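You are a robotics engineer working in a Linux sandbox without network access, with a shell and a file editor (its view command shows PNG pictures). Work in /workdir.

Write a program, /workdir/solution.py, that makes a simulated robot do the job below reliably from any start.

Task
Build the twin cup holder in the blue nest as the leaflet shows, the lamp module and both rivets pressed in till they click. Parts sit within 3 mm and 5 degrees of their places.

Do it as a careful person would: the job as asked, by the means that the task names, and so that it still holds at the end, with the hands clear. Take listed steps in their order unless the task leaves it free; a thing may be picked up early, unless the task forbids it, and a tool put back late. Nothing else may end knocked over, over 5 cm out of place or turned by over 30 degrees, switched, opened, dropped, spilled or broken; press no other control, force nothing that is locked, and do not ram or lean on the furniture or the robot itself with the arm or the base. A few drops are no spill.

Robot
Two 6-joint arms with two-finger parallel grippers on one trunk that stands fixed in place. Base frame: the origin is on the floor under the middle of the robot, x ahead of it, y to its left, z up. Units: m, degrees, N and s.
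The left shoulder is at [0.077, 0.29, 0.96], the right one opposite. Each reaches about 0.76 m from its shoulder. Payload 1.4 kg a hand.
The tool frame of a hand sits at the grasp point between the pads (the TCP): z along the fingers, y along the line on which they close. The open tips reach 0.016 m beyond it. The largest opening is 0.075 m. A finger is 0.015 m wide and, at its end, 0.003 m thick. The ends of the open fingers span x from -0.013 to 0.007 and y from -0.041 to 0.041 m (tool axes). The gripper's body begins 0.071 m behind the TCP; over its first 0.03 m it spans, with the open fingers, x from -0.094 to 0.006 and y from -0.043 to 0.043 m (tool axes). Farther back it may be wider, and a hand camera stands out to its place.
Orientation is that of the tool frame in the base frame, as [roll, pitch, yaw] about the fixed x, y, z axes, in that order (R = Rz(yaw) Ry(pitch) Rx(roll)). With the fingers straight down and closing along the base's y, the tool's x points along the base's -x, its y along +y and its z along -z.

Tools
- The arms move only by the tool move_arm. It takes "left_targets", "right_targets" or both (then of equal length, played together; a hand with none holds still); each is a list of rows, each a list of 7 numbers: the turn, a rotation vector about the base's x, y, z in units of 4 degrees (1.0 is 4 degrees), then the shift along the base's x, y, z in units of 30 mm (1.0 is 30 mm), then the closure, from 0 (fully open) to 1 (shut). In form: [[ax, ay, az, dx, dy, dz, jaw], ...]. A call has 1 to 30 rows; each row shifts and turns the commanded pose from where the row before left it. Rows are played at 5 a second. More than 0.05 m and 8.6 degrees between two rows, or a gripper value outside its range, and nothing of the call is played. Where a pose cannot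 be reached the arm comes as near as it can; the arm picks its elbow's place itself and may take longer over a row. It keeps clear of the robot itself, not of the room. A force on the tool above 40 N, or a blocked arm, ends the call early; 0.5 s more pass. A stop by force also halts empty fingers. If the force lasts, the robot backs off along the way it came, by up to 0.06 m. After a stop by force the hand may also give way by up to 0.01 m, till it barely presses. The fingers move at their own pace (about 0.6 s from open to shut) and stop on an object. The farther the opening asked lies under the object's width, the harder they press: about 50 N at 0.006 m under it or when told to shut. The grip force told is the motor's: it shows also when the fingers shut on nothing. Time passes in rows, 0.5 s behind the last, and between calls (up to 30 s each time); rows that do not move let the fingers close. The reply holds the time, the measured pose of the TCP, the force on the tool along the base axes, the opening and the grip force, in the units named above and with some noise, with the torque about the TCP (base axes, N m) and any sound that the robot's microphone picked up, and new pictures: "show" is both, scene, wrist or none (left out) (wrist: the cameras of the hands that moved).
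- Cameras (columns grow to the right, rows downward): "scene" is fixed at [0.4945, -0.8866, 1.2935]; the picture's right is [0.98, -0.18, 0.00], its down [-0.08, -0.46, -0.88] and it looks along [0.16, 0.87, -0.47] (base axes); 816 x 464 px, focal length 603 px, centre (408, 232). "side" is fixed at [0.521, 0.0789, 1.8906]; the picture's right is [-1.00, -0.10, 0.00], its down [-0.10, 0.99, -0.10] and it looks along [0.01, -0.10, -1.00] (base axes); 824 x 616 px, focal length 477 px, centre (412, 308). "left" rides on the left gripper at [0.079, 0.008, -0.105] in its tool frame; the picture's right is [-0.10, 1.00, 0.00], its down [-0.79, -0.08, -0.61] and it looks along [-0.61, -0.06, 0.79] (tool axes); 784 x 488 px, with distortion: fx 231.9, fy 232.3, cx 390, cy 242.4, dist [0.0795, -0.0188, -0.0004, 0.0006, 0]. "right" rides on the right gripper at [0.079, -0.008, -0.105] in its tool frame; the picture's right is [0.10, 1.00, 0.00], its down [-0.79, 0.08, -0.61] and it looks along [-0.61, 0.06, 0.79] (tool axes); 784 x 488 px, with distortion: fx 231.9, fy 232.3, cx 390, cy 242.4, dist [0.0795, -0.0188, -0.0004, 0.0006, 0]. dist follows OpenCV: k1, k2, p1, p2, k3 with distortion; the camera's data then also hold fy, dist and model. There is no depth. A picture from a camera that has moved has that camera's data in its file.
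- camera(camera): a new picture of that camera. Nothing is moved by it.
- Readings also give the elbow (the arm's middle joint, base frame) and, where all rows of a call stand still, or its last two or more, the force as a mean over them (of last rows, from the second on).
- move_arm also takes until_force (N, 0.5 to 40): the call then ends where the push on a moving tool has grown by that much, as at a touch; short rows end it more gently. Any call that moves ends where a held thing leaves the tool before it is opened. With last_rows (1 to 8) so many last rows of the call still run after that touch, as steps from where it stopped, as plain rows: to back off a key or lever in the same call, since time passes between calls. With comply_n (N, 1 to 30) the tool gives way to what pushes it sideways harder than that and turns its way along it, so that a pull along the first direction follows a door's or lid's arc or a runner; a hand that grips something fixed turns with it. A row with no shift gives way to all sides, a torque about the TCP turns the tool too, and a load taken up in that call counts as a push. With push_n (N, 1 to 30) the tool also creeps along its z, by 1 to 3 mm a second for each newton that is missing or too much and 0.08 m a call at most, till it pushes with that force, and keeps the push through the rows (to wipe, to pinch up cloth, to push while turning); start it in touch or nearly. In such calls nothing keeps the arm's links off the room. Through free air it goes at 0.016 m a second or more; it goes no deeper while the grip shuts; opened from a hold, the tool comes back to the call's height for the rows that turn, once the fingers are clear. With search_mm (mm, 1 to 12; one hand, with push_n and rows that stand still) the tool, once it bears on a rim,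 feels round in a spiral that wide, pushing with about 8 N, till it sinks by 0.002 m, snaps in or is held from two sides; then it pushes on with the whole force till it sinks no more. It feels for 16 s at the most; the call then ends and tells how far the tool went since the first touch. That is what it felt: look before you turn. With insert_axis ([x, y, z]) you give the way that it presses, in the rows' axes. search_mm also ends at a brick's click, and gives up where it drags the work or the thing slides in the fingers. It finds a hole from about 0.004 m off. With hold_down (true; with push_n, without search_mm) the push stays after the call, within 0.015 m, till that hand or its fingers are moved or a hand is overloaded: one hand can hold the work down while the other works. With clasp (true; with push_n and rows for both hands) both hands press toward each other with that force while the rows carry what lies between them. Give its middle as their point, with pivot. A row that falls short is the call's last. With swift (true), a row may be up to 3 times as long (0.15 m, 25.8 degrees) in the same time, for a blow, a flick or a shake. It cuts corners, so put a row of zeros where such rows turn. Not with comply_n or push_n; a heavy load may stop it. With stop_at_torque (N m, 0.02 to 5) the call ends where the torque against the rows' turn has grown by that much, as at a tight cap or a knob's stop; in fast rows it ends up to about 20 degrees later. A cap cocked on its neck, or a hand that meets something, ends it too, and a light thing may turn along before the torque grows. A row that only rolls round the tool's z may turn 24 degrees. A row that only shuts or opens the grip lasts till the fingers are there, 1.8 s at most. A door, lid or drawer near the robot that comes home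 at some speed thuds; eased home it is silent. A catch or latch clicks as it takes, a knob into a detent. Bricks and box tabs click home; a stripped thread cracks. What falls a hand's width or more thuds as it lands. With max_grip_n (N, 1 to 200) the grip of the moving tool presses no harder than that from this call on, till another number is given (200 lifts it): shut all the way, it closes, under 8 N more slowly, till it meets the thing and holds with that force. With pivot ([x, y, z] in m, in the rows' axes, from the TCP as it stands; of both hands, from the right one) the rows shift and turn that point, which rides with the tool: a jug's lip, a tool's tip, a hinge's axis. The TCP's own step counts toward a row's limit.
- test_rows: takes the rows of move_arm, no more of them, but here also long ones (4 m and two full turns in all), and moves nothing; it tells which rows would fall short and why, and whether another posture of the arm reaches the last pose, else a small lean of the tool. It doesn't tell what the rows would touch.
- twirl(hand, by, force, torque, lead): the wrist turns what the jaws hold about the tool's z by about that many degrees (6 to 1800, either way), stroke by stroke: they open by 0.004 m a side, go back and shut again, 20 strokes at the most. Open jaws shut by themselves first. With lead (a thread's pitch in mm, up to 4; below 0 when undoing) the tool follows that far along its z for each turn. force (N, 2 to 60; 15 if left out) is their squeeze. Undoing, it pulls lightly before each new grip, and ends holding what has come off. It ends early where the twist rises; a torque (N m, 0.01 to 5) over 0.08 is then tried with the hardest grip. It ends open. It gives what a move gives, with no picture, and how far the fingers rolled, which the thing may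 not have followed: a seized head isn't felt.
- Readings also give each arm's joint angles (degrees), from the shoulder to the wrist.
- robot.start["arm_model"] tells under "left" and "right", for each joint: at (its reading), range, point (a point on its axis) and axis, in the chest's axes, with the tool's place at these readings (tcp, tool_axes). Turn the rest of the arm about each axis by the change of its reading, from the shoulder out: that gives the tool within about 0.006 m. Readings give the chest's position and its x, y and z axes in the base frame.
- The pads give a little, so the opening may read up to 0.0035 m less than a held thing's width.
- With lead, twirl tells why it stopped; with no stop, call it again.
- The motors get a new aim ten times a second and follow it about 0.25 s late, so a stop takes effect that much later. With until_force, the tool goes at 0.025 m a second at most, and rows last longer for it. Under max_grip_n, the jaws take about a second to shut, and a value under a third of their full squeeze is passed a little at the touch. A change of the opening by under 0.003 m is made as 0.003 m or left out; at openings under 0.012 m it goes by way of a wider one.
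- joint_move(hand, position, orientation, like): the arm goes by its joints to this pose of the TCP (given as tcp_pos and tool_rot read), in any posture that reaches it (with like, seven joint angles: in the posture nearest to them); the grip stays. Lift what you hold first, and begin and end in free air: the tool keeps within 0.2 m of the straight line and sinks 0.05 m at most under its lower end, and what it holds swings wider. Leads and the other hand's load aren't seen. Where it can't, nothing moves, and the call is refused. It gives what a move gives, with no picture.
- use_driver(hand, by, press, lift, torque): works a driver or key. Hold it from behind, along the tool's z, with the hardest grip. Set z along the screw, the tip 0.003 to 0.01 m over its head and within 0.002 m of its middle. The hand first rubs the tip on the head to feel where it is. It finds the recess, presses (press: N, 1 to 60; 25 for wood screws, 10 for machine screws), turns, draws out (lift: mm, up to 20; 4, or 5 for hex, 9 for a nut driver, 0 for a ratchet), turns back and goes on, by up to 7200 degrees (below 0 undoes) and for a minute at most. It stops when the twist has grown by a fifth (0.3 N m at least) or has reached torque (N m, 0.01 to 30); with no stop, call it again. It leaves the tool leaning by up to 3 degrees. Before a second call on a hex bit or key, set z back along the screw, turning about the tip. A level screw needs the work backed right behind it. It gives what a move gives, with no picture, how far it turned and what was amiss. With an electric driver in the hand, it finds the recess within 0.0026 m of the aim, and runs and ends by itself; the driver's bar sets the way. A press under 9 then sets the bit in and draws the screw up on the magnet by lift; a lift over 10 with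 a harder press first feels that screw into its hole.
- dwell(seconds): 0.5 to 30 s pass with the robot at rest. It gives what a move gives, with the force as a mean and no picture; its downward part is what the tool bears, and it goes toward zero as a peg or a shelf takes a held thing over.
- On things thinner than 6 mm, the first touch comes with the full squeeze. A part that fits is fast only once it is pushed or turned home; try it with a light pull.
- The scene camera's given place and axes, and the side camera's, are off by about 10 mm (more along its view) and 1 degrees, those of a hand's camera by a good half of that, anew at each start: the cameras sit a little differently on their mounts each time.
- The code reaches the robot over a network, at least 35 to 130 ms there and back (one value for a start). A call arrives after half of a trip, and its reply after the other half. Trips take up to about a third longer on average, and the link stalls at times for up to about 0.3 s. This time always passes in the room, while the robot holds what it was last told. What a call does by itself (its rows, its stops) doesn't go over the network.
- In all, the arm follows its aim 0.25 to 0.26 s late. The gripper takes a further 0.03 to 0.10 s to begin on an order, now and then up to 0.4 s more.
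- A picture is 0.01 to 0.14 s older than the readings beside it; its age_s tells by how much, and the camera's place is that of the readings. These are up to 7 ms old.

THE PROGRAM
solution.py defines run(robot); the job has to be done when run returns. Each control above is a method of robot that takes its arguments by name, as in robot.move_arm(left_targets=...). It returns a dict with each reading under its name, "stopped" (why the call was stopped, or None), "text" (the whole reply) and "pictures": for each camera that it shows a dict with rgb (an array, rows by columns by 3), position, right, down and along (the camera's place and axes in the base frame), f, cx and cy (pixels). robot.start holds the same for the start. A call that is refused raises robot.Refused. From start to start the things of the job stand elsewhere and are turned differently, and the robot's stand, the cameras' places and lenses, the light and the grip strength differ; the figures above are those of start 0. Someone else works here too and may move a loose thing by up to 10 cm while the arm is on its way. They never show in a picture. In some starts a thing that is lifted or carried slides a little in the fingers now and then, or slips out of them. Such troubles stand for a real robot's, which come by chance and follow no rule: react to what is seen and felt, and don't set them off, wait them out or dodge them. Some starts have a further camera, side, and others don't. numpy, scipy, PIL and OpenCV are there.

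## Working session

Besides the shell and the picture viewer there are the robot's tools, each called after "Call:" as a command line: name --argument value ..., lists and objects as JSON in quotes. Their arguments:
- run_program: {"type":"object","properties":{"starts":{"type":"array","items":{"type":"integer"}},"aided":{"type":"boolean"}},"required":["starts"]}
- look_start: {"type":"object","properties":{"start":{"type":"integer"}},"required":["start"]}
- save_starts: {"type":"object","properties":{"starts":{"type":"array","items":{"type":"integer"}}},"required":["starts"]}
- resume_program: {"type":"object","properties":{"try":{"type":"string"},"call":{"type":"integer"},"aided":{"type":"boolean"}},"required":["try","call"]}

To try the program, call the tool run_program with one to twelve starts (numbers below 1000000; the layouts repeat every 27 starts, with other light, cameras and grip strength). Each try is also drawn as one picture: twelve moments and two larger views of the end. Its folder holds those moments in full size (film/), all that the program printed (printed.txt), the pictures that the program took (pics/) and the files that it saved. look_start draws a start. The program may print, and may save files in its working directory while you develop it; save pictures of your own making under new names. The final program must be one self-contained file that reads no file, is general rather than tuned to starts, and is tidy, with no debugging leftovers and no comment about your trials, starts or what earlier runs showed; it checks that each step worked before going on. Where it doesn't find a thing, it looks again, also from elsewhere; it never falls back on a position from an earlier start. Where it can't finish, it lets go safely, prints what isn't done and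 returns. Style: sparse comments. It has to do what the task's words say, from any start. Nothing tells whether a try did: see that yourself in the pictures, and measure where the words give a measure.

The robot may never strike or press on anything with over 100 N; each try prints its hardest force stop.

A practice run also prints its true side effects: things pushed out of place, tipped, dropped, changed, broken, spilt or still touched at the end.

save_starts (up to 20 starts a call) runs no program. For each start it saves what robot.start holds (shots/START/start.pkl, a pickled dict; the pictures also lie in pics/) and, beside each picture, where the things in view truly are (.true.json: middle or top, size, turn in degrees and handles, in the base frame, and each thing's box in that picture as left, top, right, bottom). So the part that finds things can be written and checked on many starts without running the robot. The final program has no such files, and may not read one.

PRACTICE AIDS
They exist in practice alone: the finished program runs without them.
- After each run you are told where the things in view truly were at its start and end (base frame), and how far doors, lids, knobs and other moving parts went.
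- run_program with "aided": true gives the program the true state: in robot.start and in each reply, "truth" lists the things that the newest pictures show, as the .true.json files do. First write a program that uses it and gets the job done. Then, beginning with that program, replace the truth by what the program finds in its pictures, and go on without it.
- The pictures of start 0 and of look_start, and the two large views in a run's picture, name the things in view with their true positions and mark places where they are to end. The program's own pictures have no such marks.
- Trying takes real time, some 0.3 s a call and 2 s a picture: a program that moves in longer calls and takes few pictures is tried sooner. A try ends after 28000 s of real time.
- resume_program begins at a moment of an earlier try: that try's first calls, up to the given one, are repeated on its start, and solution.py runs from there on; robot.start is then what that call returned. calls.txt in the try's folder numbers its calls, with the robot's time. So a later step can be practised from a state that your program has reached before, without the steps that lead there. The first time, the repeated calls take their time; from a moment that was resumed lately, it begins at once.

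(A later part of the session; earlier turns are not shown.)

```bash
cd /workdir && cat src/a_geom.py src/b_models.py src/d_arm.py
```

```text
"""Builds the twin cup holder: parts are found by fitting their shapes to the hand cameras' pictures."""
from contextlib import suppress

import cv2
import numpy as np
from scipy.spatial import ConvexHull
from scipy.spatial.transform import Rotation

MM = 1e-3
DEG = np.pi / 180


def pose(p=(0, 0, 0), turn=(0, 0, 0)):
    """4x4 pose from a place and a rotation vector in radians."""
    T = np.eye(4)
    T[:3, :3] = Rotation.from_rotvec(turn).as_matrix()
    T[:3, 3] = p
    return T


def place(x=0.0, y=0.0, z=0.0, yaw=0.0):
    """Upright pose from millimetres and degrees."""
    return pose(np.array([x, y, z]) * MM, (0, 0, yaw * DEG))


def inv(T):
    out = np.eye(4)
    out[:3, :3] = T[:3, :3].T
    out[:3, 3] = -T[:3, :3].T @ T[:3, 3]
    return out


def raised(T, height):
    return place(z=height) @ T


def apply(T, points):
    return np.asarray(points) @ T[:3, :3].T + T[:3, 3]


def turn_of(R):
    return Rotation.from_matrix(R[:3, :3]).as_rotvec()


def twist(T):
    return np.r_[T[:3, 3], turn_of(T)]


def yaw_of(T):
    return np.arctan2(T[1, 0], T[0, 0]) / DEG


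def lean_of(T):
    return np.arccos(np.clip(T[2, 2], -1, 1)) / DEG


def adjoint(T):
    R = T[:3, :3]
    return np.block([[R, np.cross(T[:3, 3], R.T).T], [np.zeros((3, 3)), R]])


def norm(v):
    return np.linalg.norm(v, axis=-1)


def unit(v):
    return v / np.maximum(norm(v), 1e-12)[..., None]


def spread(shift, turn):
    """Covariance of a pose from standard deviations in millimetres and degrees."""
    return np.diag(np.r_[np.broadcast_to(shift, 3) * MM, np.broadcast_to(turn, 3) * DEG] ** 2)


class Mesh:
    """Coloured triangles of a part, entered in millimetres; `shade` is how much darker upright faces look."""

    def __init__(self, shade=0.64):
        self.V, self.F, self.colour, self.at, self.shade = np.zeros((0, 3)), [], [], np.eye(4), shade

    def add(self, points, faces, colour):
        self.F += [[i + len(self.V) for i in f] for f in faces]
        self.colour += [colour] * len(faces)
        self.V = np.vstack([self.V, apply(self.at, np.asarray(points, float) * MM)])

    def hull(self, points, colour):
        points = np.asarray(points, float)
        hull = ConvexHull(points)
        a, b, c = points[hull.simplices].transpose(1, 0, 2)
        flipped = (np.cross(b - a, c - a) * hull.equations[:, :3]).sum(1) < 0
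        self.add(points, [f[::-1] if k else f for f, k in zip(hull.simplices, flipped)], colour)

    def block(self, levels, colour):
        """Convex solid through rectangles (x0, x1, y0, y1, z)."""
        self.hull([(x, y, z) for x0, x1, y0, y1, z in levels for x in (x0, x1) for y in (y0, y1)], colour)

    def box(self, x0, x1, y0, y1, z0, z1, colour):
        self.block([(x0, x1, y0, y1, z0), (x0, x1, y0, y1, z1)], colour)

    def loft(self, rings, colour, closed=True):
        """Skin over counter-clockwise rings, listed up the outside and down the inside."""
        m, n = len(rings), len(rings[0])
        faces = []
        for k in range(m):
            for i in range(n if closed else n - 1):
                a, b, c, d = k * n + i, k * n + (i + 1) % n, (k + 1) % m * n + (i + 1) % n, (k + 1) % m * n + i
                faces += [(a, b, c), (a, c, d)]
        if not closed:
            for k in range(1, m - 1):
                faces += [(0, k * n, k * n + n), (n - 1, k * n + 2 * n - 1, k * n + n - 1)]
        self.add(np.vstack(rings), faces, colour)

    def lathe(self, profile, colour, x=0.0, y=0.0, n=20, arc=None):
        a = np.arange(n) * 2 * np.pi / n if arc is None else np.linspace(arc[0], arc[1], n) * DEG
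        self.loft([np.c_[x + r * np.cos(a), y + r * np.sin(a), np.full(n, z)] for r, z in profile],
                  colour, arc is None)

    def done(self):
        """Finds the face normals, and the edges with the normals on either side."""
        F, colour = np.array(self.F), np.array(self.colour, float)
        a, b, c = self.V[F].transpose(1, 0, 2)
        N = np.cross(b - a, c - a)
        keep = norm(N) > 1e-11
        self.F, self.colour, self.N = F[keep], colour[keep], unit(N[keep])
        sides = {}
        for k, f in enumerate(self.F):
            for i in range(3):
                sides.setdefault((min(f[i - 1], f[i]), max(f[i - 1], f[i])), []).append(k)
        edges = np.array([(*e, *ks) for e, ks in sides.items() if len(ks) == 2])
        bend = (self.N[edges[:, 2]] * self.N[edges[:, 3]]).sum(1)
        self.edges, self.sharp = edges[bend < 0.9999], bend[bend < 0.9999] < 0.88
        return self


class Node:
    """A frame that rides on its parent and may have a shape."""

    def __init__(self, name, parent=None, local=None, mesh=None):
        self.name, self.parent, self.mesh = name, parent, mesh
        self.local = np.eye(4) if local is None else local

    @property
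    def T(self):
        return self.local if self.parent is None else self.parent.T @ self.local

    def lineage(self):
        return [self] + ([] if self.parent is None else self.parent.lineage())

    def pose_in(self, other):
        return inv(other.T) @ self.T

    def hang_on(self, parent):
        self.local = self.T if parent is None else self.pose_in(parent)
        self.parent = parent


# Shapes in millimetres: x points away from the robot, y along the holder, z up from the face a part rests on.
TABLE_Z = 0.74
TRAY_TOP, TRAY_FRONT, TRAY_BACK, TRAY_SIDE = 22, -252, 64, 130
NEST_X, NEST_Y, NEST_TOP, RECESS_R, RECESS_Z = 62, 125, 18, 43.1, 8
WELL_Y, WELL_R, WALL_R, FLOOR_Z, RIM_Z = 56, 39.1, 42.65, 4, 57.8
POCKET_R, POCKET_Z, POCKET_ANGLES = 48.4, 24, (90, 210, 330)
BOSS_X, POST_Z, PLATE_THICK = 38, 68, 8

WOOD, WALL, TRAY, BLUE = (185, 150, 112), (100, 90, 80), (118, 124, 113), (45, 85, 160)
BLACK, GREY, WHITE, RUBBER = (40, 40, 41), (148, 143, 141), (222, 215, 210), (94, 91, 90)
ORANGE, GREEN, STEEL, BEIGE = (175, 68, 34), (64, 134, 76), (64, 60, 56), (200, 180, 140)


def rounded(x0, x1, y0, y1, r):
    a = np.linspace(0, 90, 5) * DEG
    corners = ((x1 - r, y1 - r), (x0 + r, y1 - r), (x0 + r, y0 + r), (x1 - r, y0 + r))
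    return [(x + r * np.cos(b), y + r * np.sin(b)) for k, (x, y) in enumerate(corners) for b in a + k * np.pi / 2]


def twin_slab(half_x, half_y, corner, levels, hole, colour):
    """Slab with a hole of the given (radius, z) profile at each well."""
    a = np.linspace(0, 90, 7) * DEG
    side = [(half_x, y) for y in np.linspace(0, half_y - corner, 8)[:-1]]
    side += list(zip(half_x - corner + corner * np.cos(a), half_y - corner + corner * np.sin(a)))
    edge = np.array([(x, 0) for x in np.linspace(-half_x, half_x, 12)[1:-1]] + side
                    + [(x, half_y) for x in np.linspace(half_x - corner, corner - half_x, 8)[1:-1]]
                    + [(-x, y) for x, y in side[::-1]])
    b = np.arctan2(-WELL_Y, edge[0, 0]) + np.arange(len(edge)) * 2 * np.pi / len(edge)
    mesh = Mesh()
    for yaw in (0, 180):
        mesh.at = place(yaw=yaw)
        mesh.loft([np.c_[edge, np.full(len(b), z)] for z in levels]
                  + [np.c_[r * np.cos(b), WELL_Y + r * np.sin(b), np.full(len(b), z)] for r, z in hole], colour)
    return mesh


def tray_mesh(plate_rails):
    mesh = Mesh()
    mesh.hull([(x, y, z) for x, y in rounded(TRAY_FRONT, TRAY_BACK, -TRAY_SIDE, TRAY_SIDE, 6)
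               for z in (-TRAY_TOP, 0)], TRAY)
    for y in (-42, -6):
        mesh.box(-176, -92, y - 2.6, y + 2.6, 0, 7, TRAY)
    for y in (-105.3, 0, 105.3) if plate_rails else ():
        mesh.box(-50, 50, y - 3.6, y + 3.6, 0, 7, TRAY)
    return mesh.done()


def nest_mesh():
    hole = [(RECESS_R + 1.5, NEST_TOP), (RECESS_R, NEST_TOP - 1.5), (RECESS_R, RECESS_Z), (0, RECESS_Z), (0, 2)]
    return twin_slab(NEST_X, NEST_Y, 0.01, (2, NEST_TOP), hole, BLUE).done()


def housing_mesh():
    mesh = Mesh()
    for yaw in (0, 180):
        for angle in POCKET_ANGLES:
            mesh.at = place(yaw=yaw) @ place(y=WELL_Y, yaw=angle)
            mesh.lathe([(WALL_R, 30), (WALL_R, RIM_Z), (WELL_R, RIM_Z), (WELL_R, 30)], BLACK, n=11, arc=(9.5, 110.5))
            mesh.box(54.1, 56.9, -13.4, 13.4, POCKET_Z - 2, RIM_Z, BLACK)
            mesh.box(WELL_R + 1, 56.9, -13.4, 13.4, POCKET_Z - 2, POCKET_Z, BLACK)
            for s in (-1, 1):
                mesh.box(WELL_R - 0.5, 56.9, s * 10.6, s * 13.4, POCKET_Z - 2, RIM_Z, BLACK)
        mesh.at = place(yaw=yaw)
        mesh.lathe([(0, 0), (WALL_R, 0), (WALL_R, 30), (WELL_R, 30), (WELL_R, FLOOR_Z), (0, FLOOR_Z)],
                   BLACK, y=WELL_Y, n=36)
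        mesh.box(9.35, 47, -13.9, 13.9, 40, RIM_Z, BLACK)
        mesh.box(-9.35, 9.35, 5.33, 13.9, 40, RIM_Z, BLACK)
        mesh.lathe([(6.85, RIM_Z), (6.85, POST_Z), (3.2, POST_Z), (3.2, RIM_Z)], BLACK, x=BOSS_X, n=14)
        for x in (-43, 43):
            mesh.lathe([(0, 30), (4.9, 30), (4.9, POST_Z), (0, POST_Z)], BLACK, x=x, y=97.1, n=12)
            mesh.hull([(x * t + s * np.sign(x), WELL_Y + 41.1 * t - s, z) for t in (0.7, 0.95) for s in (-1.1, 1.1)
                       for z in (30, 55.6)], BLACK)
        mesh.lathe([(0, POST_Z), (2.4, POST_Z), (2.4, 71.5), (1.2, 73), (0, 73)], BLACK, x=-43, y=97.1, n=10)
    mesh.box(-9.35, 9.35, -5.33, 5.33, 40, 45, BLACK)
    return mesh.done()


def mat_mesh(squash=1.0):
    mesh = Mesh()
    mesh.at = np.diag([1, squash, 1, 1])
    mesh.lathe([(0, 0), (37.5, 0), (37.5, 4.1), (0, 4.1)], RUBBER, n=48)
    mesh.box(20.3, 24.7, -7.5, 7.5, 4.1, 23.4, RUBBER)
    return mesh.done()


def finger_mesh():
    mesh = Mesh()
    mesh.block([(-3.5, 3.5, -8.4, 8.4, 0), (-5, 5, -10, 10, 1.6), (-5, 5, -10, 10, 42.5), (-3.5, 3.5, -8.4, 8.4, 44.1)],
               GREY)
    nose = ((5, 10.3), (17.2, 16.2), (17.2, 21.1), (9.3, 31.9), (5, 31.9))
    mesh.hull([(-x, y, z) for y in (-5.5, 5.5) for x, z in nose], ORANGE)
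    return mesh.done()


def lamp_mesh():
    mesh = Mesh()
    mesh.box(-13.85, 13.85, -8.8, 8.8, 0, 9.4, GREEN)
    mesh.block([(-7.5, 7.5, -3.5, 3.5, -12), (-8.8, 8.8, -4.8, 4.8, -10.5), (-8.8, 8.8, -4.8, 4.8, 0)], BEIGE)
    return mesh.done()


def ring_mesh():
    mesh = Mesh()
    mesh.lathe([(42.65, 0), (42.65, 8.8), (39, 8.8), (39, 0)], WHITE, n=48)
    return mesh.done()


def plate_mesh():
    hole = [(40.6, PLATE_THICK), (39.5, PLATE_THICK - 1.1), (39.5, 0)]
    mesh = twin_slab(61, 119, 20.4, (0, PLATE_THICK), hole, WHITE)
    for x in (-BOSS_X, BOSS_X):
        mesh.lathe([(0, PLATE_THICK), (4.6, PLATE_THICK), (4.6, PLATE_THICK + 0.05), (0, PLATE_THICK + 0.05)],
                   STEEL, x=x, n=14)
    return mesh.done()


def rivet_mesh():
    mesh = Mesh(shade=0)
    mesh.lathe([(0, -18), (1.8, -18), (3, -16), (3, 0), (6.9, 0), (8, 1.1), (8, 9.1), (6.9, 10.2), (0, 10.2)], BLACK)
    return mesh.done()


def jaw_mesh(side):
    """One finger of a gripper in tool axes, its pad at y = 0."""
    sections = ((-60, -66, 3.5, 26.4), (-48.7, -56.8, 3.16, 23.2), (-33.7, -43, 2.29, 16.95), (-17.7, -29.5, 1.27, 10),
                (-5.7, -23.8, 0.56, 6.38), (4.3, -14.6, 0.05, 4.85), (16, -4.6, 0.1, 2.75))
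    rings = [np.array([(back, inner, z), (6.4, inner, z), (6.4, outer, z), (back, inner + 1, z)])[::side] * [1, side, 1]
             for z, back, inner, outer in sections]
    mesh = Mesh()
    mesh.loft([np.tile(rings[0].mean(0), (4, 1))] + rings + [np.tile(rings[-1].mean(0), (4, 1))], STEEL)
    return mesh.done()


def palm_mesh():
    mesh = Mesh()
    mesh.box(-94, 9, -66, 66, -190, -50, STEEL)
    return mesh.done()


PAD = np.array([0, 0, 11]) * MM
# The joints stick, so every fine pose is approached with each joint running the same way.
SENSE = np.array([1, 1, 1, -1, 1, 1])
RUN_UP = np.array([1.8, 1.0, 1.6, 1.2, 2.0, 2.2])
LAG = np.array([0.27, 0.65, 0.45, 0.67, 0.51, 0.59])
STIFFNESS = np.array([80, 80, 80, 10, 10, 10]) * DEG
CLEAR_Z = 0.85


def tool_pose(point, azimuth, tilt):
    """Tool pose with the pads at the point (mm), the fingers leaning by tilt towards the azimuth."""
    return place(*point, azimuth) @ pose(turn=(0, np.pi - tilt * DEG, 0)) @ pose(-PAD)


def wobble(shift, turn):
    """Covariance of a tool whose wrist is off by these millimetres and degrees."""
    lever = adjoint(place(z=-240))
    return lever @ spread(shift, turn) @ lever.T + spread(0, turn / 2)


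def spin(angles):
    T = np.tile(np.eye(4), (len(angles), 1, 1))
    T[:, 0, 0] = T[:, 1, 1] = np.cos(angles * DEG)
    T[:, 1, 0] = np.sin(angles * DEG)
    T[:, 0, 1] = -T[:, 1, 0]
    return T


class Hand:
    """One arm: its kinematics with their learnt errors, and the rows waiting to be played."""

    def __init__(self, name, start, belief):
        self.name, self.belief, self.side = name, belief, 1 if name == "left" else -1
        model, chest = start["arm_model"][name], np.array(start["chest position"])
        self.joints = np.flatnonzero(norm(np.array(model["axis"])) > 0.5)
        self.zero, self.range = np.array(model["at"])[self.joints], np.array(model["range"])[self.joints]
        frames = [pose(chest + model["point"][k], Rotation.align_vectors([model["axis"][k]], [[0, 0, 1]])[0].as_rotvec())
                  for k in self.joints]
        frames.append(pose(chest + model["tcp"], turn_of(np.array(model["tool_axes"]).T)))
        self.links = [inv(a) @ b for a, b in zip([np.eye(4)] + frames, frames)]
        self.bones, self.errors = [Node("bone")], []
        for _ in self.joints:
            self.errors.append(belief.node("joint", self.bones[-1], cov=spread(0.3, (0.05, 0.05, 2.0))))
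            self.bones.append(Node("bone", self.errors[-1]))
        self.tool = belief.node("tool", self.bones[-1], cov=spread(1, 0.2))
        self.grip = belief.node("grip", self.tool, pose(PAD), spread(0, 0))
        self.jaws = [belief.node("jaw", self.tool, mesh=jaw_mesh(s)) for s in (1, -1)]
        belief.node("palm", self.tool, mesh=palm_mesh())
        self.read(start)
        picture = start["pictures"][name]
        mount = pose(picture["position"], turn_of(np.array([picture[k] for k in ("right", "down", "along")]).T))
        self.camera = belief.node("camera", self.tool, inv(self.reading) @ mount, spread(5, 0.4))
        self.aim, self.last, self.lead = self.reading, self.q, SENSE * LAG
        self.rows, self.closure, self.goal, self.arrived = [], 1 - self.gap / 75, None, True
        self.held, self.width, self.idle_lead, self.picked_at = None, 0, self.lead, None

    def read(self, reply):
        self.reading = pose(reply[self.name + "_tcp_pos"],
                            Rotation.from_euler("xyz", reply[self.name + "_tool_rot"], degrees=True).as_rotvec())
        self.q = self.solve([self.reading], np.array(reply[self.name + "_joint angles"])[self.joints], True)[0][0]
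        self.gap, self.force = reply[self.name + "_finger_gap"] / MM, np.array(reply[self.name + "_ft_force"])
        for bone, turn, link in zip(self.bones, spin(np.r_[0, self.q - self.zero]), self.links):
            bone.local = turn @ link
        for jaw, s in zip(self.jaws, (1, -1)):
            jaw.local = place(y=s * self.gap / 2)

    def forward(self, q, as_read=False):
        """Tool poses and Jacobians for rows of joint readings: the true ones, or those the robot would tell."""
        links = self.links if as_read else [a @ e.local for a, e in zip(self.links, self.errors + [self.tool])]
        T, frames = np.tile(links[0], (len(q), 1, 1)), []
        for angles, link in zip((q - self.zero).T, links[1:]):
            frames.append(T)
            T = T @ spin(angles) @ link
        axes, points = (np.stack([F[:, :3, k] for F in frames], -1) for k in (2, 3))
        return T, np.concatenate([np.cross(axes, T[:, :3, 3:] - points, axis=1), axes], 1)

    def solve(self, poses, seed=(0, 40, 80, 30, 90, 0), as_read=False):
        """Joint readings for the tool poses, and how far (m) each stays off."""
        poses, weight = np.array(poses), np.array([1, 1, 1, 0.2, 0.2, 0.2])
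        q = np.zeros((len(poses), 6)) + seed
        low = np.maximum(self.range[:, 0], [-180, -180, 20, -180, -180, -180])
        for _ in range(40):
            T, J = self.forward(q, as_read)
            turn = Rotation.from_matrix(poses[:, :3, :3] @ T[:, :3, :3].transpose(0, 2, 1)).as_rotvec()
            error, J = np.c_[poses[:, :3, 3] - T[:, :3, 3], turn] * weight, J * weight[:, None]
            if norm(error).max() < 2e-6:
                break
            across = J.transpose(0, 2, 1)
            step = np.linalg.solve(across @ J + 1e-5 * np.eye(6), across @ error[:, :, None])[:, :, 0] / DEG
            q = np.clip(q + step / np.maximum(1, np.abs(step).max(1) / 20)[:, None], low, self.range[:, 1])
        return q, norm(error)

    def room(self, poses):
        """Degrees left to the nearest joint limit or to a stretched elbow at each pose."""
        q, off = self.solve(poses)
        room = np.minimum(q - self.range[:, 0], self.range[:, 1] - q).min(1)
        return np.minimum(room, (q[:, 2] - 26) / 2) - off / MM

    def queue(self, joints):
        for q, T in zip(joints, self.forward(np.array(joints), True)[0]):
            turn, shift = turn_of(T @ inv(self.aim)) / (4 * DEG), (T[:3, 3] - self.aim[:3, 3]) / (30 * MM)
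            parts = int(max(norm(turn) / 2.1, norm(shift) / 1.6)) + 1
            self.rows += [[*map(float, np.r_[turn, shift] / parts), float(self.closure)]] * parts
            self.aim, self.last = T, q

    def pause(self, rows=1):
        self.queue([self.last] * rows)

    def open_to(self, gap):
        self.closure = np.clip(1 - gap / 75, 0, 1)

    def steps(self, a, b, step):
        return int(max(norm(b[:3, 3] - a[:3, 3]) / (step * MM), norm(turn_of(b @ inv(a))) / (7.5 * DEG))) + 1

    def slide(self, goal, step=15):
        """Straight move from the commanded pose."""
        here = self.forward([self.last - self.lead])[0][0]
        shift, turn = goal[:3, 3] - here[:3, 3], turn_of(goal @ inv(here))
        path = [pose(here[:3, 3] + t * shift, t * turn) @ pose(turn=turn_of(here))
                for t in np.linspace(0, 1, self.steps(here, goal, step) + 1)[1:]]
        self.queue(self.solve(path, self.last)[0] + self.lead)

    def hang(self):
        """How far the fingers or what they hold reach below the tool point."""
        if self.held is None:
            return 0.02
        return max(0.02, self.tool.T[2, 3] - apply(self.held.T, self.held.mesh.V)[:, 2].min())

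    def travel(self, goal, floor=CLEAR_Z):
        """Goes up, across above the floor and down to the goal."""
        self.tool.local, self.goal, self.arrived = np.eye(4), None, True
        laden = self.held is not None and np.ptp(self.held.mesh.V[:, 1]) > 0.2
        self.belief.reset(self.tool, wobble(1.5, 1.0 if laden else 0.45))
        level = floor + self.hang()
        here = self.forward([self.last - self.lead])[0][0]
        if here[2, 3] < level:
            self.slide(raised(here, (level - here[2, 3]) / MM), 22)
            self.pause()
        over = raised(goal, max(0, level - goal[2, 3]) / MM)
        a, b = self.last - self.lead, self.solve([over])[0][0]
        count = max(self.steps(here, over, 40), int(np.abs(b - a).max() / 9) + 1)
        seeds = a + np.linspace(0, 1, count + 1)[1:, None] * (b - a)
        path = self.forward(seeds)[0]
        path[:, 2, 3] = np.maximum(path[:, 2, 3], level)
        self.queue(self.solve(path, seeds)[0] + self.lead)
        if over[2, 3] > goal[2, 3] + 5 * MM:
            self.pause()
            self.slide(goal, 25)

    def settle(self, goal, height=22):
        """Comes down on the goal from above, the joints run up so that their lag is known."""
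        heights = np.array([1, 1, 0.85, 0.6, 0.33, 0.14, 0.04, 0]) * height
        run_up = np.array([1, 1, 0.55, 0.22, 0.06, 0, 0, 0])[:, None] * RUN_UP * SENSE
        q = self.solve([raised(goal, h) for h in heights], self.last)[0]
        self.queue(q + self.lead - run_up)
        self.goal = q[-1]

    def plunge(self, goal, rows=4):
        """Goes straight down from a settled pose."""
        height = (self.tool.T[2, 3] - goal[2, 3]) / MM
        heights = height * (1 - np.linspace(0, 1, max(rows, int(height / 8)) + 1)[1:]) ** 1.3
        self.queue(self.solve([raised(goal, h) for h in heights], self.q)[0] + self.lead)
        self.goal = None

    def top_up(self, goal):
        """Sends the joints further by what they fell short of the goal."""
        self.queue(np.linspace(self.last, self.last + 0.8 * (self.solve([goal], self.q)[0][0] - self.q), 4)[1:])

    def glide(self, way):
        """Goes straight by so many millimetres, the joints that turn back first taking up their lag."""
        lengths = np.r_[0, 2, 5, np.arange(10, norm(way), 10), norm(way)]
        q = self.solve([place(*unit(way) * length) @ self.tool.T for length in lengths], self.q)[0]
        self.queue(q + self.lead + LAG * (np.tanh(q[3] - q[0]) - SENSE))

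    def rise(self, height):
        self.glide(np.array([0, 0, height]))

    def strain(self, q, force, point=PAD):
        """How far the joints must be sent beyond q to push with this force at a point of the tool."""
        (T,), (J,) = self.forward([q])
        return J.T @ np.r_[force, np.cross(T[:3, :3] @ point, force)] / STIFFNESS

    def bear(self, q, force, rows=3):
        """Aims at the joint readings q while pushing with a force."""
        self.queue(np.linspace(self.last, q + self.lead - SENSE * LAG + self.strain(q, force), rows + 1)[1:])

    def learn(self):
        """Takes what the last approach fell short by into the lead."""
        if self.goal is not None:
            miss = norm((self.forward([self.goal])[0][0] - self.tool.T)[:3, 3]) / MM
            self.lead = np.clip(self.lead + (self.goal - self.q) * np.clip(0.3 + miss / 8, 0.4, 0.9), -5, 5)
        self.goal = None

    def take(self, part, local):
        """Counts a part as held at this pose in the grip."""
        self.width, self.idle_lead, self.picked_at = self.gap, self.lead, (part.parent, part.local)
        part.parent, part.local, self.held = self.grip, local, part
        if part.name == "mat":
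            part.mesh = mat_mesh((self.gap + 0.3) / 15)

    def release(self, parent):
        """Counts the held part as left where it is."""
        part, self.held, self.lead = self.held, None, self.idle_lead
        part.hang_on(parent)
        if part.name == "mat":
            part.mesh = mat_mesh()
        return part

    def resync(self):
        self.rows, self.aim, self.last, self.goal = [], self.reading, self.q, None
```

```bash
cd /workdir && cat src/e_cell.py src/f_plan.py; cat dev/harness.py dev/t4.py dev/t6.py
```

```text
class GiveUp(Exception):
    """The job cannot be finished."""


class Lost(Exception):
    """A thing is not where it was thought to be."""

    def __init__(self, thing):
        super().__init__(f"the {thing.name} was lost from view")
        self.thing = thing


class Blocked(Exception):
    """A move through free air ended early."""

    def __init__(self):
        super().__init__("an arm could not get where it was sent")


def on_table(shift, turn):
    return spread((shift, shift, 0), (0, 0, turn))


HAND_SWEEPS = (grid(x=(14, 2), y=(14, 2), z=(15, 3)), 2, 2), (grid(x=(32, 4), y=(32, 4), z=(28, 4)), 3, 3)
GRIP_SWEEPS = [(pose(turn=(0, pitch * DEG, 0)) @ grid(x=(3, 1), z=(3, 1), pitch=(3, 3)), 1.5, 1)
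               for pitch in (0, -9, 9, -18, 18, -27, 27)] + [(grid(x=(12, 1.5), z=(12, 1.5), pitch=(15, 3)), 2, 3)]
NEAR, WIDE = (7, 5, 3, 2, 1.5), (12, 9, 6, 4, 3, 2, 1.5)


class Cell:
    """The robot together with what it knows of the table."""

    def __init__(self, robot):
        self.robot, self.belief, self.clicks = robot, Belief(), 0
        self.hands = [Hand(name, robot.start, self.belief) for name in ("left", "right")]
        self.nest = self.belief.node("nest", None, place(z=-500), spread(0, 0), nest_mesh())
        self.trays, self.kits = {}, {}
        for hand in self.hands:
            tray = self.trays[hand] = self.belief.node("tray", None, place(z=-500), spread(0, 0),
                                                       tray_mesh(hand.side < 0))
            kit = [("mat", mat_mesh(), -134, 87, 0), ("ring", ring_mesh(), -134, -24, 7),
                   ("rivet", rivet_mesh(), -134, -110, 0)]
            kit += [("finger", finger_mesh(), -220, y, -10.3) for y in (-20, 35, 90)]
            kit += ([("housing", housing_mesh(), 0, 0, 0)] if hand.side > 0 else
                    [("plate", plate_mesh(), 0, 0, 7), ("lamp", lamp_mesh(), -220, -85, 0)])
            self.kits[hand] = [self.belief.node(name, tray, place(*at), spread((0.5, 0.5, 0.2), (0.3, 0.3, 1)), mesh)
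                               for name, mesh, *at in kit]

    def parts(self, name):
        return [body for body in self.belief.bodies if body.name == name]

    def mistaken(self, part):
        """Whether the part's estimate has settled on another of its kind."""
        return any(norm((part.T - other.T)[:3, 3]) < 30 * MM for other in self.parts(part.name) if other is not part)

    def around(self, base):
        """The base and all that stands on it."""
        return [body for body in self.belief.bodies if base in body.lineage()]

    def scenery(self):
        return [body for body in self.belief.bodies if not any(hand.tool in body.lineage() for hand in self.hands)]

    def play(self, show="none", touching=False):
        """Plays the waiting rows of both hands together; returns the last reply."""
        moving, reply = [hand for hand in self.hands if hand.rows], None
        while any(hand.rows for hand in moving):
            count, targets = min(30, max(len(hand.rows) for hand in moving)), {}
            for hand in moving:
                still = [[0.0] * 6 + [float(hand.closure)]] * count
                targets[hand.name + "_targets"], hand.rows = (hand.rows + still)[:count], hand.rows[count:]
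            reply = self.robot.move_arm(**targets, show="none" if any(hand.rows for hand in moving) else show)
            self.clicks += ("snap" in reply["text"]) - ("heard: pop" in reply["text"])
            cut_short = reply["stopped"] or "out of reach" in reply["text"]
            for hand in self.hands:
                hand.read(reply)
                if cut_short:
                    hand.resync()
            for hand in self.hands:
                if hand.held is not None and (hand.gap < hand.width / 2 or "left the tool" in reply["text"]):
                    hand.resync()
                    raise Lost(hand.release(None))
            if cut_short and not touching:
                raise Blocked()
        for hand in moving:
            hand.learn()
        return reply

    def anchor(self, hand):
        """Restates the commanded pose outright, since rows only add to it."""
        self.play()
        angles = np.zeros(7)
        angles[hand.joints] = hand.q
        turn = Rotation.from_matrix(hand.aim[:3, :3]).as_euler("xyz", degrees=True)
        with suppress(self.robot.Refused):
            hand.read(self.robot.joint_move(hand=hand.name, position=hand.aim[:3, 3].tolist(),
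                                            orientation=turn.tolist(), like=angles.tolist()))
            hand.lead = SENSE * LAG

    def picture(self, hand):
        """Plays what is waiting and takes a picture with this hand's camera."""
        if any(other.rows for other in self.hands if other is not hand):
            self.play()
        if not hand.rows:
            hand.pause()
        reply = self.play("wrist")
        self.belief.loosen(hand.tool, wobble(0.4, 0.08))
        return View(reply["pictures"][hand.name], hand.camera)

    def fit_held(self, hand, view):
        """Sees how the held part sits in the fingers, where it may have slid."""
        self.belief.loosen(hand.grip, spread((0.4, 0.02, 0.4), (0.1, 0.8, 0.1)))
        self.belief.best_fit(view, [hand.held], hand.grip, spread((4, 0.3, 4), (1, 10, 1)), GRIP_SWEEPS, 0.66,
                             (4, 3, 2, 1.5), 0.2)

    def fit_scene(self, hand, view, bodies):
        """Sees where the hand stands among the bodies; returns their outline."""
        arrived, hand.arrived = hand.arrived, False
        return self.belief.best_fit(view, bodies, hand.tool, wobble(5, 0.5), HAND_SWEEPS, 0.65 if arrived else 0.5,
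                                    WIDE if arrived else NEAR)

    def look(self, hand, thing):
        """Takes a picture and fits what is held, and the thing with all that stands round it."""
        view, bodies = self.picture(hand), self.around(thing.lineage()[-1])
        if hand.held is not None:
            self.fit_held(hand, view)
        state, before = self.belief.state(), hand.tool.pose_in(thing)
        outline = self.fit_scene(hand, view, bodies)
        if norm((hand.tool.pose_in(thing) - before)[:3, 3]) > 25 * MM:
            # The rest of the table tells whether it is the hand that is off or the thing.
            say('NOTE jump', tw(inv(before) @ hand.tool.pose_in(thing)))
            self.belief.restore(state)
            hand.arrived = True
            outline = self.fit_scene(hand, view, self.scenery())
        if outline.agreement(*bodies)[1] < 0.35:
            self.belief.restore(state)
            raise Lost(thing)
        return outline

    def spots(self, view, mask, height):
        """Where the mask's patches lie on a level plane, with their pixel counts."""
        _, _, stats, centres = cv2.connectedComponentsWithStats(mask.astype(np.uint8))
        camera = view.node.T
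        rays = view.rays(centres) @ camera[:3, :3].T
        points = camera[:3, 3] + rays * ((height - camera[2, 3]) / np.minimum(rays[:, 2:], -1e-3))
        keep = (points[:, 0] > 0.2) & (points[:, 0] < 0.82) & (stats[:, 4] >= 6) & (np.arange(len(points)) > 0)
        return points[keep] / MM, stats[keep, 4]

    def find_camera(self, hand, view):
        """Finds how the camera sits on the hand from the fingers in its picture."""
        state, sweep = self.belief.state(), (grid(x=(15, 1.5), y=(16.5, 1.5), z=(15, 3)), 2, 2)
        outline = self.belief.best_fit(view, hand.jaws, hand.camera, spread(0, 0), [sweep], 0.8, NEAR)
        if outline.agreement(*hand.jaws)[1] > 0.55:
            return True
        self.belief.restore(state)
        return False

    def find_tray(self, hand, view):
        """Finds the hand's tray by its row of three orange noses."""
        red, green, blue = view.image.transpose(2, 0, 1)
        noses, _ = self.spots(view, (red > 1.7 * green + 8) & (red > 2.2 * blue + 8), 0.776)
        noses, tray, state = noses[noses[:, 1] * hand.side > 0], self.trays[hand], self.belief.state()
        for a in noses:
            for b in noses:
                span, middle = b - a, (a + b) / 2
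                if 85 < span[1] < 140 and abs(span[0]) < 45 and norm(noses - middle).min() < 9:
                    yaw = np.arctan2(-span[0], span[1]) / DEG
                    tray.local = place(*middle[:2], TABLE_Z / MM + TRAY_TOP, yaw) @ place(231, -35)
                    self.belief.reset(tray, on_table(80, 10))
                    outline = self.belief.fuse(view, self.around(tray), (10, 14, 14, 10, 8, 5, 3, 2, 1.5))
                    if outline.agreement(*self.around(tray))[1] > 0.55:
                        return True
                    self.belief.restore(state)
        return False

    def find_nest(self, view):
        """Finds the blue nest, with whatever stands in it."""
        red, green, blue = view.image.transpose(2, 0, 1)
        patches, areas = self.spots(view, (blue > 1.6 * red + 8) & (blue > 1.15 * green), TABLE_Z + NEST_TOP * MM)
        near = np.abs(patches[:, 1]) < 300
        if not near.any() or areas[near].max() < 150:
            return False
        state, bodies = self.belief.state(), self.around(self.nest)
        self.nest.local = place(*patches[near][areas[near].argmax(), :2], TABLE_Z / MM, yaw_of(self.nest.T))
        self.belief.reset(self.nest, on_table(60, 15))
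        sweep = grid(x=(70, 5), y=(90, 5), yaw=(32, 4)), 3, 3
        if self.belief.best_fit(view, bodies, self.nest, spread(0, 0), [sweep], 0.7).agreement(*bodies)[1] > 0.45:
            return True
        self.belief.restore(state)
        return False

    def survey(self):
        """Finds the camera mounts, both trays and the nest, from further viewpoints where one is missed."""
        mounted, trays, nest_seen = set(), set(), False
        views = ((340, 230, 1010, 0, 20, 75), (400, 150, 960, -25, 35, 20), (380, 300, 980, 10, 15, 60),
                 (330, 120, 1000, -15, 25, 40), (420, 220, 950, -10, 25, 75), (300, 260, 960, 0, 10, 50))
        for k, (x, y, z, azimuth, tilt, gap) in enumerate(views):
            if k >= 2 and nest_seen and len(trays) == 2:
                return
            for hand in self.hands:
                hand.open_to(gap)
                hand.travel(tool_pose((x, hand.side * y, z), hand.side * azimuth, tilt))
                hand.pause(2)
            self.play(touching=True)
            for hand in self.hands:
                view = self.picture(hand)
                if hand in mounted:
                    self.belief.fuse(view, hand.jaws, (2, 1.5))
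                elif self.find_camera(hand, view):
                    mounted.add(hand)
                else:
                    continue
                if hand in trays:
                    self.fit_scene(hand, view, self.around(self.trays[hand]))
                elif self.find_tray(hand, view):
                    trays.add(hand)
                if k >= 1 and hand in trays:
                    nest_seen = self.find_nest(view) or nest_seen
        if not nest_seen or len(trays) < 2:
            raise GiveUp("the nest and both trays were not found")


class Kind:
    """How a sort of part is held and how it goes in; lengths in millimetres."""

    def __init__(self, grips, play, entry, caught, turns=1, slack=2):
        self.grips, self.play, self.entry, self.caught, self.slack = grips, play, entry, caught, slack
        self.turns = [place(yaw=360 * k / turns) for k in range(turns)]


# A grip is x, y, the height of the lowest fingertip corner, the azimuth and the width, in the part's frame.
# Then come the extra opening, the heights over the seat at which a part enters and is surely in, its symmetry,
# and how far off a seated part may seem in a picture.
KINDS = {
    "nest": Kind([(-5, y, RECESS_Z + 1, a, 25.5) for y in (0, -112, 112) for a in (0, -6, 6, -12, 12)], 24, 9, 0),
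    "housing": Kind([(0, 0, 38, 0, 37)], 16, NEST_TOP - RECESS_Z, 5, 2),
    "mat": Kind([(22.5, 0, 9, 0, 14)], 15, RIM_Z - FLOOR_Z, 4),
    "finger": Kind([(0, 0, 36, 0, 20), (0, 0, 36, 180, 20), (0, 0, 36, 90, 10), (0, 0, 36, -90, 10)], 14,
                   RIM_Z - POCKET_Z, 27, slack=4),
    "lamp": Kind([(0, 0, 1.5, 0, 17.6), (0, 0, 1.5, 90, 27.7)], 12, 12, 9.7, 2),
    "ring": Kind([(0, 40.8, 1, 0, 3.7), (0, -40.8, 1, 0, 3.7)], 14, 10, 4, 24),
    "plate": Kind([(0, 0, -1.5, 0, 33), (0, 0, 0.5, 0, 33)], 18, 5, 4.2, 2),
    "rivet": Kind([(0, 0, 2, 0, 16)], 12, 18, 10, 24),
}
SNAPPING, TAMPED = ("lamp", "rivet"), ("lamp", "rivet", "finger")
FORCES = (7, 13, 18, 22, 26, 30, 34)
TILTS = np.r_[10:53:3, 54]
TIP = np.array([6.4, 0, 16]) * MM


def grip_pose(grip, tilt):
    x, y, low, azimuth, _ = grip
    rise = (TIP - PAD) / MM @ [np.sin(tilt * DEG), 0, np.cos(tilt * DEG)]
    return tool_pose((x, y, low + rise), azimuth, tilt)


class Relief:
    """Height map of the table and all on it, to keep the hand clear."""
    CORNER, SIZE = np.array([150, -700]), (1400, 750)

    def __init__(self, bodies):
        faces = np.vstack([apply(b.T, b.mesh.V)[b.mesh.F[b.mesh.N @ b.T[2, :3] > 0.1]] for b in bodies]) / MM
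        height = np.full(self.SIZE, TABLE_Z / MM, np.float32)
        for face in faces[np.argsort(faces[:, :, 2].max(1))]:
            cv2.fillConvexPoly(height, np.round(face[:, :2] - self.CORNER).astype(np.int32), face[:, 2].max())
        self.maps = {m: cv2.dilate(height, np.ones((2 * m - 1, 2 * m - 1))) for m in (1, 3, 6)}
        rings = jaw_mesh(1).V[4:-4].reshape(-1, 4, 3)
        self.jaw = np.vstack([rings[:-1] * t + rings[1:] * (1 - t) for t in (0, 0.25, 0.5, 0.75)]).reshape(-1, 3)
        body = [(x, y * s, z) for x in (-94, -45, 6) for y, z in ((0, -71), (43, -71), (66, -101)) for s in (-1, 1)]
        body += [(79 + 18 * np.cos(a), y, -105 + 18 * np.sin(a)) for a in np.arange(8) * np.pi / 4
                 for y in range(-28, 29, 8)]
        self.body = np.array(body) * MM

    def depths(self, poses, points, margin):
        """How far (mm) each point lies under the relief at each pose."""
        X = (points @ poses[:, :3, :3].transpose(0, 2, 1) + poses[:, None, :3, 3]) / MM
        cell = np.clip(np.round(X[..., :2] - self.CORNER).astype(int), 0, np.array(self.SIZE[::-1]) - 1)
        return self.maps[margin][cell[..., 1], cell[..., 0]] - X[..., 2]

    def depth(self, poses, points, margin):
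        return self.depths(poses, points, margin).max(1)

    def resting(self, mesh, poses):
        """The level poses, each sunk and tilted till the shape rests lowest on the relief."""
        feet = mesh.V[np.abs(mesh.V[:, 2]) < 0.1 * MM]
        feet = feet[::len(feet) // 90 + 1]
        depths = np.vstack([self.depths(some, feet, 3) for some in np.array_split(poses, 20)]).astype(np.float32)
        leans = grid(roll=(12, 3), pitch=(20, 4))
        lifts = np.array([(depths - np.float32(feet @ lean[2, :3] / MM)).max(1) for lean in leans])
        poses = poses @ leans[(lifts + 0.02 * np.array([[lean_of(lean)] for lean in leans])).argmin(0)]
        poses[:, 2, 3] += lifts.min(0) * MM
        return poses

    def crowding(self, tools, gap):
        """A cost for each tool pose: none in the clear, over 50 where the hand would touch something."""
        jaws = np.vstack([(self.jaw + [0, gap / 2 * MM, 0]) * [1, s, 1] for s in (-1, 1)])
        return (50 * (self.depth(tools, jaws, 1) > 0.3) + 2 * (self.depth(tools, jaws, 3) > 0.3)
                + 50 * (self.depth(tools, self.body, 3) > -2) + 3 * (self.depth(tools, self.body, 6) > -7))


def awkwardness(hand, tools, rise, relief, gap):
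    """Cost of working at each tool pose, and up to `rise` above it."""
    room = np.minimum(hand.room(tools), hand.room(raised(tools, rise)))
    return np.maximum(0, 16 - room) ** 2 / 30 + 50 * (room < 1) + relief.crowding(tools, gap)


def choose_grip(hand, part, seat, relief):
    """The cheapest way for a hand to take a part to its seat: cost, grip, tilt, and the turns at both ends."""
    kind, options = KINDS[part.name], []
    for grip in kind.grips:
        cost, turns = TILTS / 8 + abs((grip[3] + 45) % 90 - 45) / 6 + 6 * (abs(grip[1]) > 100), []
        for T, rise, gap in ((part.T, 50, grip[4] + kind.play), (seat, kind.entry + 30, grip[4] + 6)):
            tools = np.array([T @ turn @ grip_pose(grip, tilt) for tilt in TILTS for turn in kind.turns])
            costs = awkwardness(hand, tools, rise, relief, gap).reshape(len(TILTS), -1)
            cost = cost + costs.min(1)
            turns.append(costs.argmin(1))
        k = cost.argmin()
        options.append((cost[k], grip, TILTS[k], kind.turns[turns[0][k]], kind.turns[turns[1][k]]))
    return min(options, key=lambda option: option[0])


def seats(side):
    """Where the parts of one side belong, in the housing's frame."""
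    well = place(y=side * WELL_Y)
    return {"mat": [raised(well, FLOOR_Z)], "ring": [raised(well, RIM_Z)],
            "finger": [well @ place(yaw=side * angle) @ place(POCKET_R, 0, POCKET_Z) for angle in POCKET_ANGLES],
            "lamp": [place(z=RIM_Z)], "plate": [place(z=POST_Z)],
            "rivet": [place(side * BOSS_X, 0, POST_Z + PLATE_THICK)]}


# ---- development harness
import json, os, pickle, time, io
np.set_printoptions(precision=2, suppress=True, linewidth=170)
DEV = dict(n=0, calls=0, t=0.0, robot=None, log=open('log.txt', 'w') if __name__ != 'offline' else None, save=True)
MESH = dict(tray=tray_mesh, nest=nest_mesh, housing=housing_mesh, mat=mat_mesh, finger=finger_mesh, lamp=lamp_mesh,
            ring=ring_mesh, plate=plate_mesh, rivet=rivet_mesh, palm=palm_mesh)
def say(*a):
    s = f"[{DEV['calls']} {DEV['t']:.0f}s] " + ' '.join(str(x) for x in a)
    if DEV['log']: DEV['log'].write(s + '\n'); DEV['log'].flush()
    else: print(s)
def tw(T): return twist(T) * np.r_[[1000] * 3, [1 / DEG] * 3]
class Pk(pickle.Pickler):
    def persistent_id(s, o):
        if isinstance(o, type) and globals().get(o.__name__) is o and o.__module__ == __name__: return ('c', o.__name__)
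        if isinstance(o, Mesh): return ('m', None)
        if o is DEV['robot'] and o is not None: return ('r', None)
class Upk(pickle.Unpickler):
    def persistent_load(s, p): return globals()[p[1]] if p[0] == 'c' else DEV['robot'] if p[0] == 'r' else 'mesh'
def dump(o, f):
    with open(f, 'wb') as h: Pk(h).dump(o)
def remesh(belief):
    made, k = {}, 0
    for b in belief.bodies:
        if b.name == 'jaw': b.mesh = jaw_mesh(1 - 2 * (k % 2)); k += 1
        elif b.name == 'tray': b.mesh = tray_mesh('tray' in made); made['tray'] = 1
        else: b.mesh = made.setdefault(b.name, None) or made.__setitem__(b.name, MESH[b.name]()) or made[b.name]
def undump(f): return Upk(open(f, 'rb')).load()
class Proxy:
    def __init__(s, r): s.r, s.start, s.Refused = r, r.start, r.Refused
    def __getattr__(s, name):
        def f(**k):
            o = getattr(s.r, name)(**k); DEV['calls'] += 1; DEV['t'] = o.get('time', DEV['t'])
            if 'truth' in o:
                DEV['truth'] = o['truth']
                if o['truth']: open('truth.txt', 'a').write(json.dumps([DEV['calls'], o['truth']]) + '\n')
            if o.get('stopped'): say('STOPPED', o['stopped'])
            extra = [l for l in o.get('text', '').split('\n') if not l.startswith(('left_', 'right_', 'time', 'chest', 'left joints', 'right joints', 'stops so far')) and name != 'camera']
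            if extra: say('TEXT', extra)
            DEV['last'] = o
            return o
        return f
def overlay(view, o, k=2):
    im = (255 * (view.rgb[:340, :, ::-1] / 255.) ** .6).astype(np.uint8)
    im = cv2.resize(im, None, fx=k, fy=k, interpolation=cv2.INTER_CUBIC)
    ok = (o.quality > 0.2) & (np.abs(o.residual()) < 1)
    for (u, v), q in zip(o.pixels(), ok):
        cv2.circle(im, (int((u + .5) * k * 16 - 8), int((v + .5) * k * 16 - 8)), 11, (0, 255, 0) if q else (0, 0, 255), -1, cv2.LINE_AA, 4)
    return im
_fuse = Belief.fuse
def fuse(s, view, wanted, *a, **k):
    t = time.process_time(); DEV['n'] += 1; n = DEV['n']
    before = {b: b.pose_in(view.node) for b in wanted}
    if DEV['save']:
        os.makedirs('fit', exist_ok=True)
        image, rgb = view.image, view.rgb; view.image = view.rgb = None; view.call = DEV['calls']
        dump((s, view, wanted, a, k), f'fit/{n:03d}.pkl'); view.image, view.rgb = image, rgb
    o = _fuse(s, view, wanted, *a, **k)
    say('fit', n, '%.1fs' % (time.process_time() - t), ' '.join('%s:%d/%.2f/%.1f' % (b.name, *o.agreement(b), norm(tw(inv(before[b]) @ b.pose_in(view.node))[:3])) for b in wanted if o.agreement(b)[0] > 3))
    if DEV['save']: cv2.imwrite(f'fit/{n:03d}.jpg', overlay(view, o), [1, 88])
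    return o
Belief.fuse = fuse
def truth(name): return [(t['centre'], t['yaw'] + 90, t['tilt']) for t in DEV.get('truth', []) if name in t['name']]
def checkpoint(job, tag):
    os.makedirs('ck', exist_ok=True); dump(job, f"ck/{DEV['calls']:03d}_{tag}.pkl"); say('CHECKPOINT', tag)
def resume(path):
    job = undump(path); remesh(job.belief); DEV['calls'] = int(os.path.basename(path).split('_')[0]); return job
def begin(robot):
    DEV['robot'] = Proxy(robot); DEV['truth'] = robot.start.get('truth', []); return DEV['robot']
def terr(b):
    c = apply(b.T, (b.mesh.V.min(0) + b.mesh.V.max(0)) / 2)
    ts = [t for t in DEV.get('truth') or [] if b.name in t['name']]
    if not ts: return np.full(4, np.nan)
    t = min(ts, key=lambda t: norm(np.array(t['centre']) - c))
    return np.r_[(np.array(t['centre']) - c) / MM, t['tilt']]
def err(part, parent):
    a, b = terr(part), terr(parent)
    return np.r_[a[:3] - b[:3], a[3]].round(1)
def why():
    import sys
    e = sys.exc_info()[1]
    return 'LOST ' + e.thing.name if isinstance(e, Lost) else 'BLOCKED'
_run=run
def run(robot):
    global Job
    r=begin(robot)
    if FROM:
        c = resume(FROM)
        for hand in c.hands: hand.read(robot.start)
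    else:
        c=Job(r)
    def build():
        if not FROM: c.survey();checkpoint(c,'survey')
        if c.home is None:
            c.draw_nest();checkpoint(c,'drawn')
        for k,s in list(enumerate(c.steps()))[len(c.fitted):UPTO]:
            c.step(*s);checkpoint(c,f'{k}{s[1]}')
    if UPTO<16: return build()
    cls=Job
    class J:
        def __getattr__(s,n): return build if n=='build' else getattr(c,n)
    g=dict(globals());g['Job']=lambda r:J()
    type(_run)(_run.__code__,g)(r)
def run(robot):
    r=begin(robot)
    if FROM: 
        c = resume(FROM)
        for hand in c.hands: hand.read(robot.start)
    else:
        c=Job(r);c.survey();checkpoint(c,'survey')
    try:
        if c.home is None:
            c.draw_nest();checkpoint(c,'drawn')
        for k,s in [(k,s) for k,s in enumerate(c.steps()) if s[1] in ('housing','plate')][len(c.fitted):]:
            c.step(*s);checkpoint(c,f'{k}{s[1]}')
        c.return_nest()
        for h in c.hands: c.park(h)
        c.play()
    except (GiveUp,Lost,Blocked) as e:
        say('GIVEUP',repr(e));print('GIVEUP',repr(e), len(c.fitted));checkpoint(c,'lost')
```

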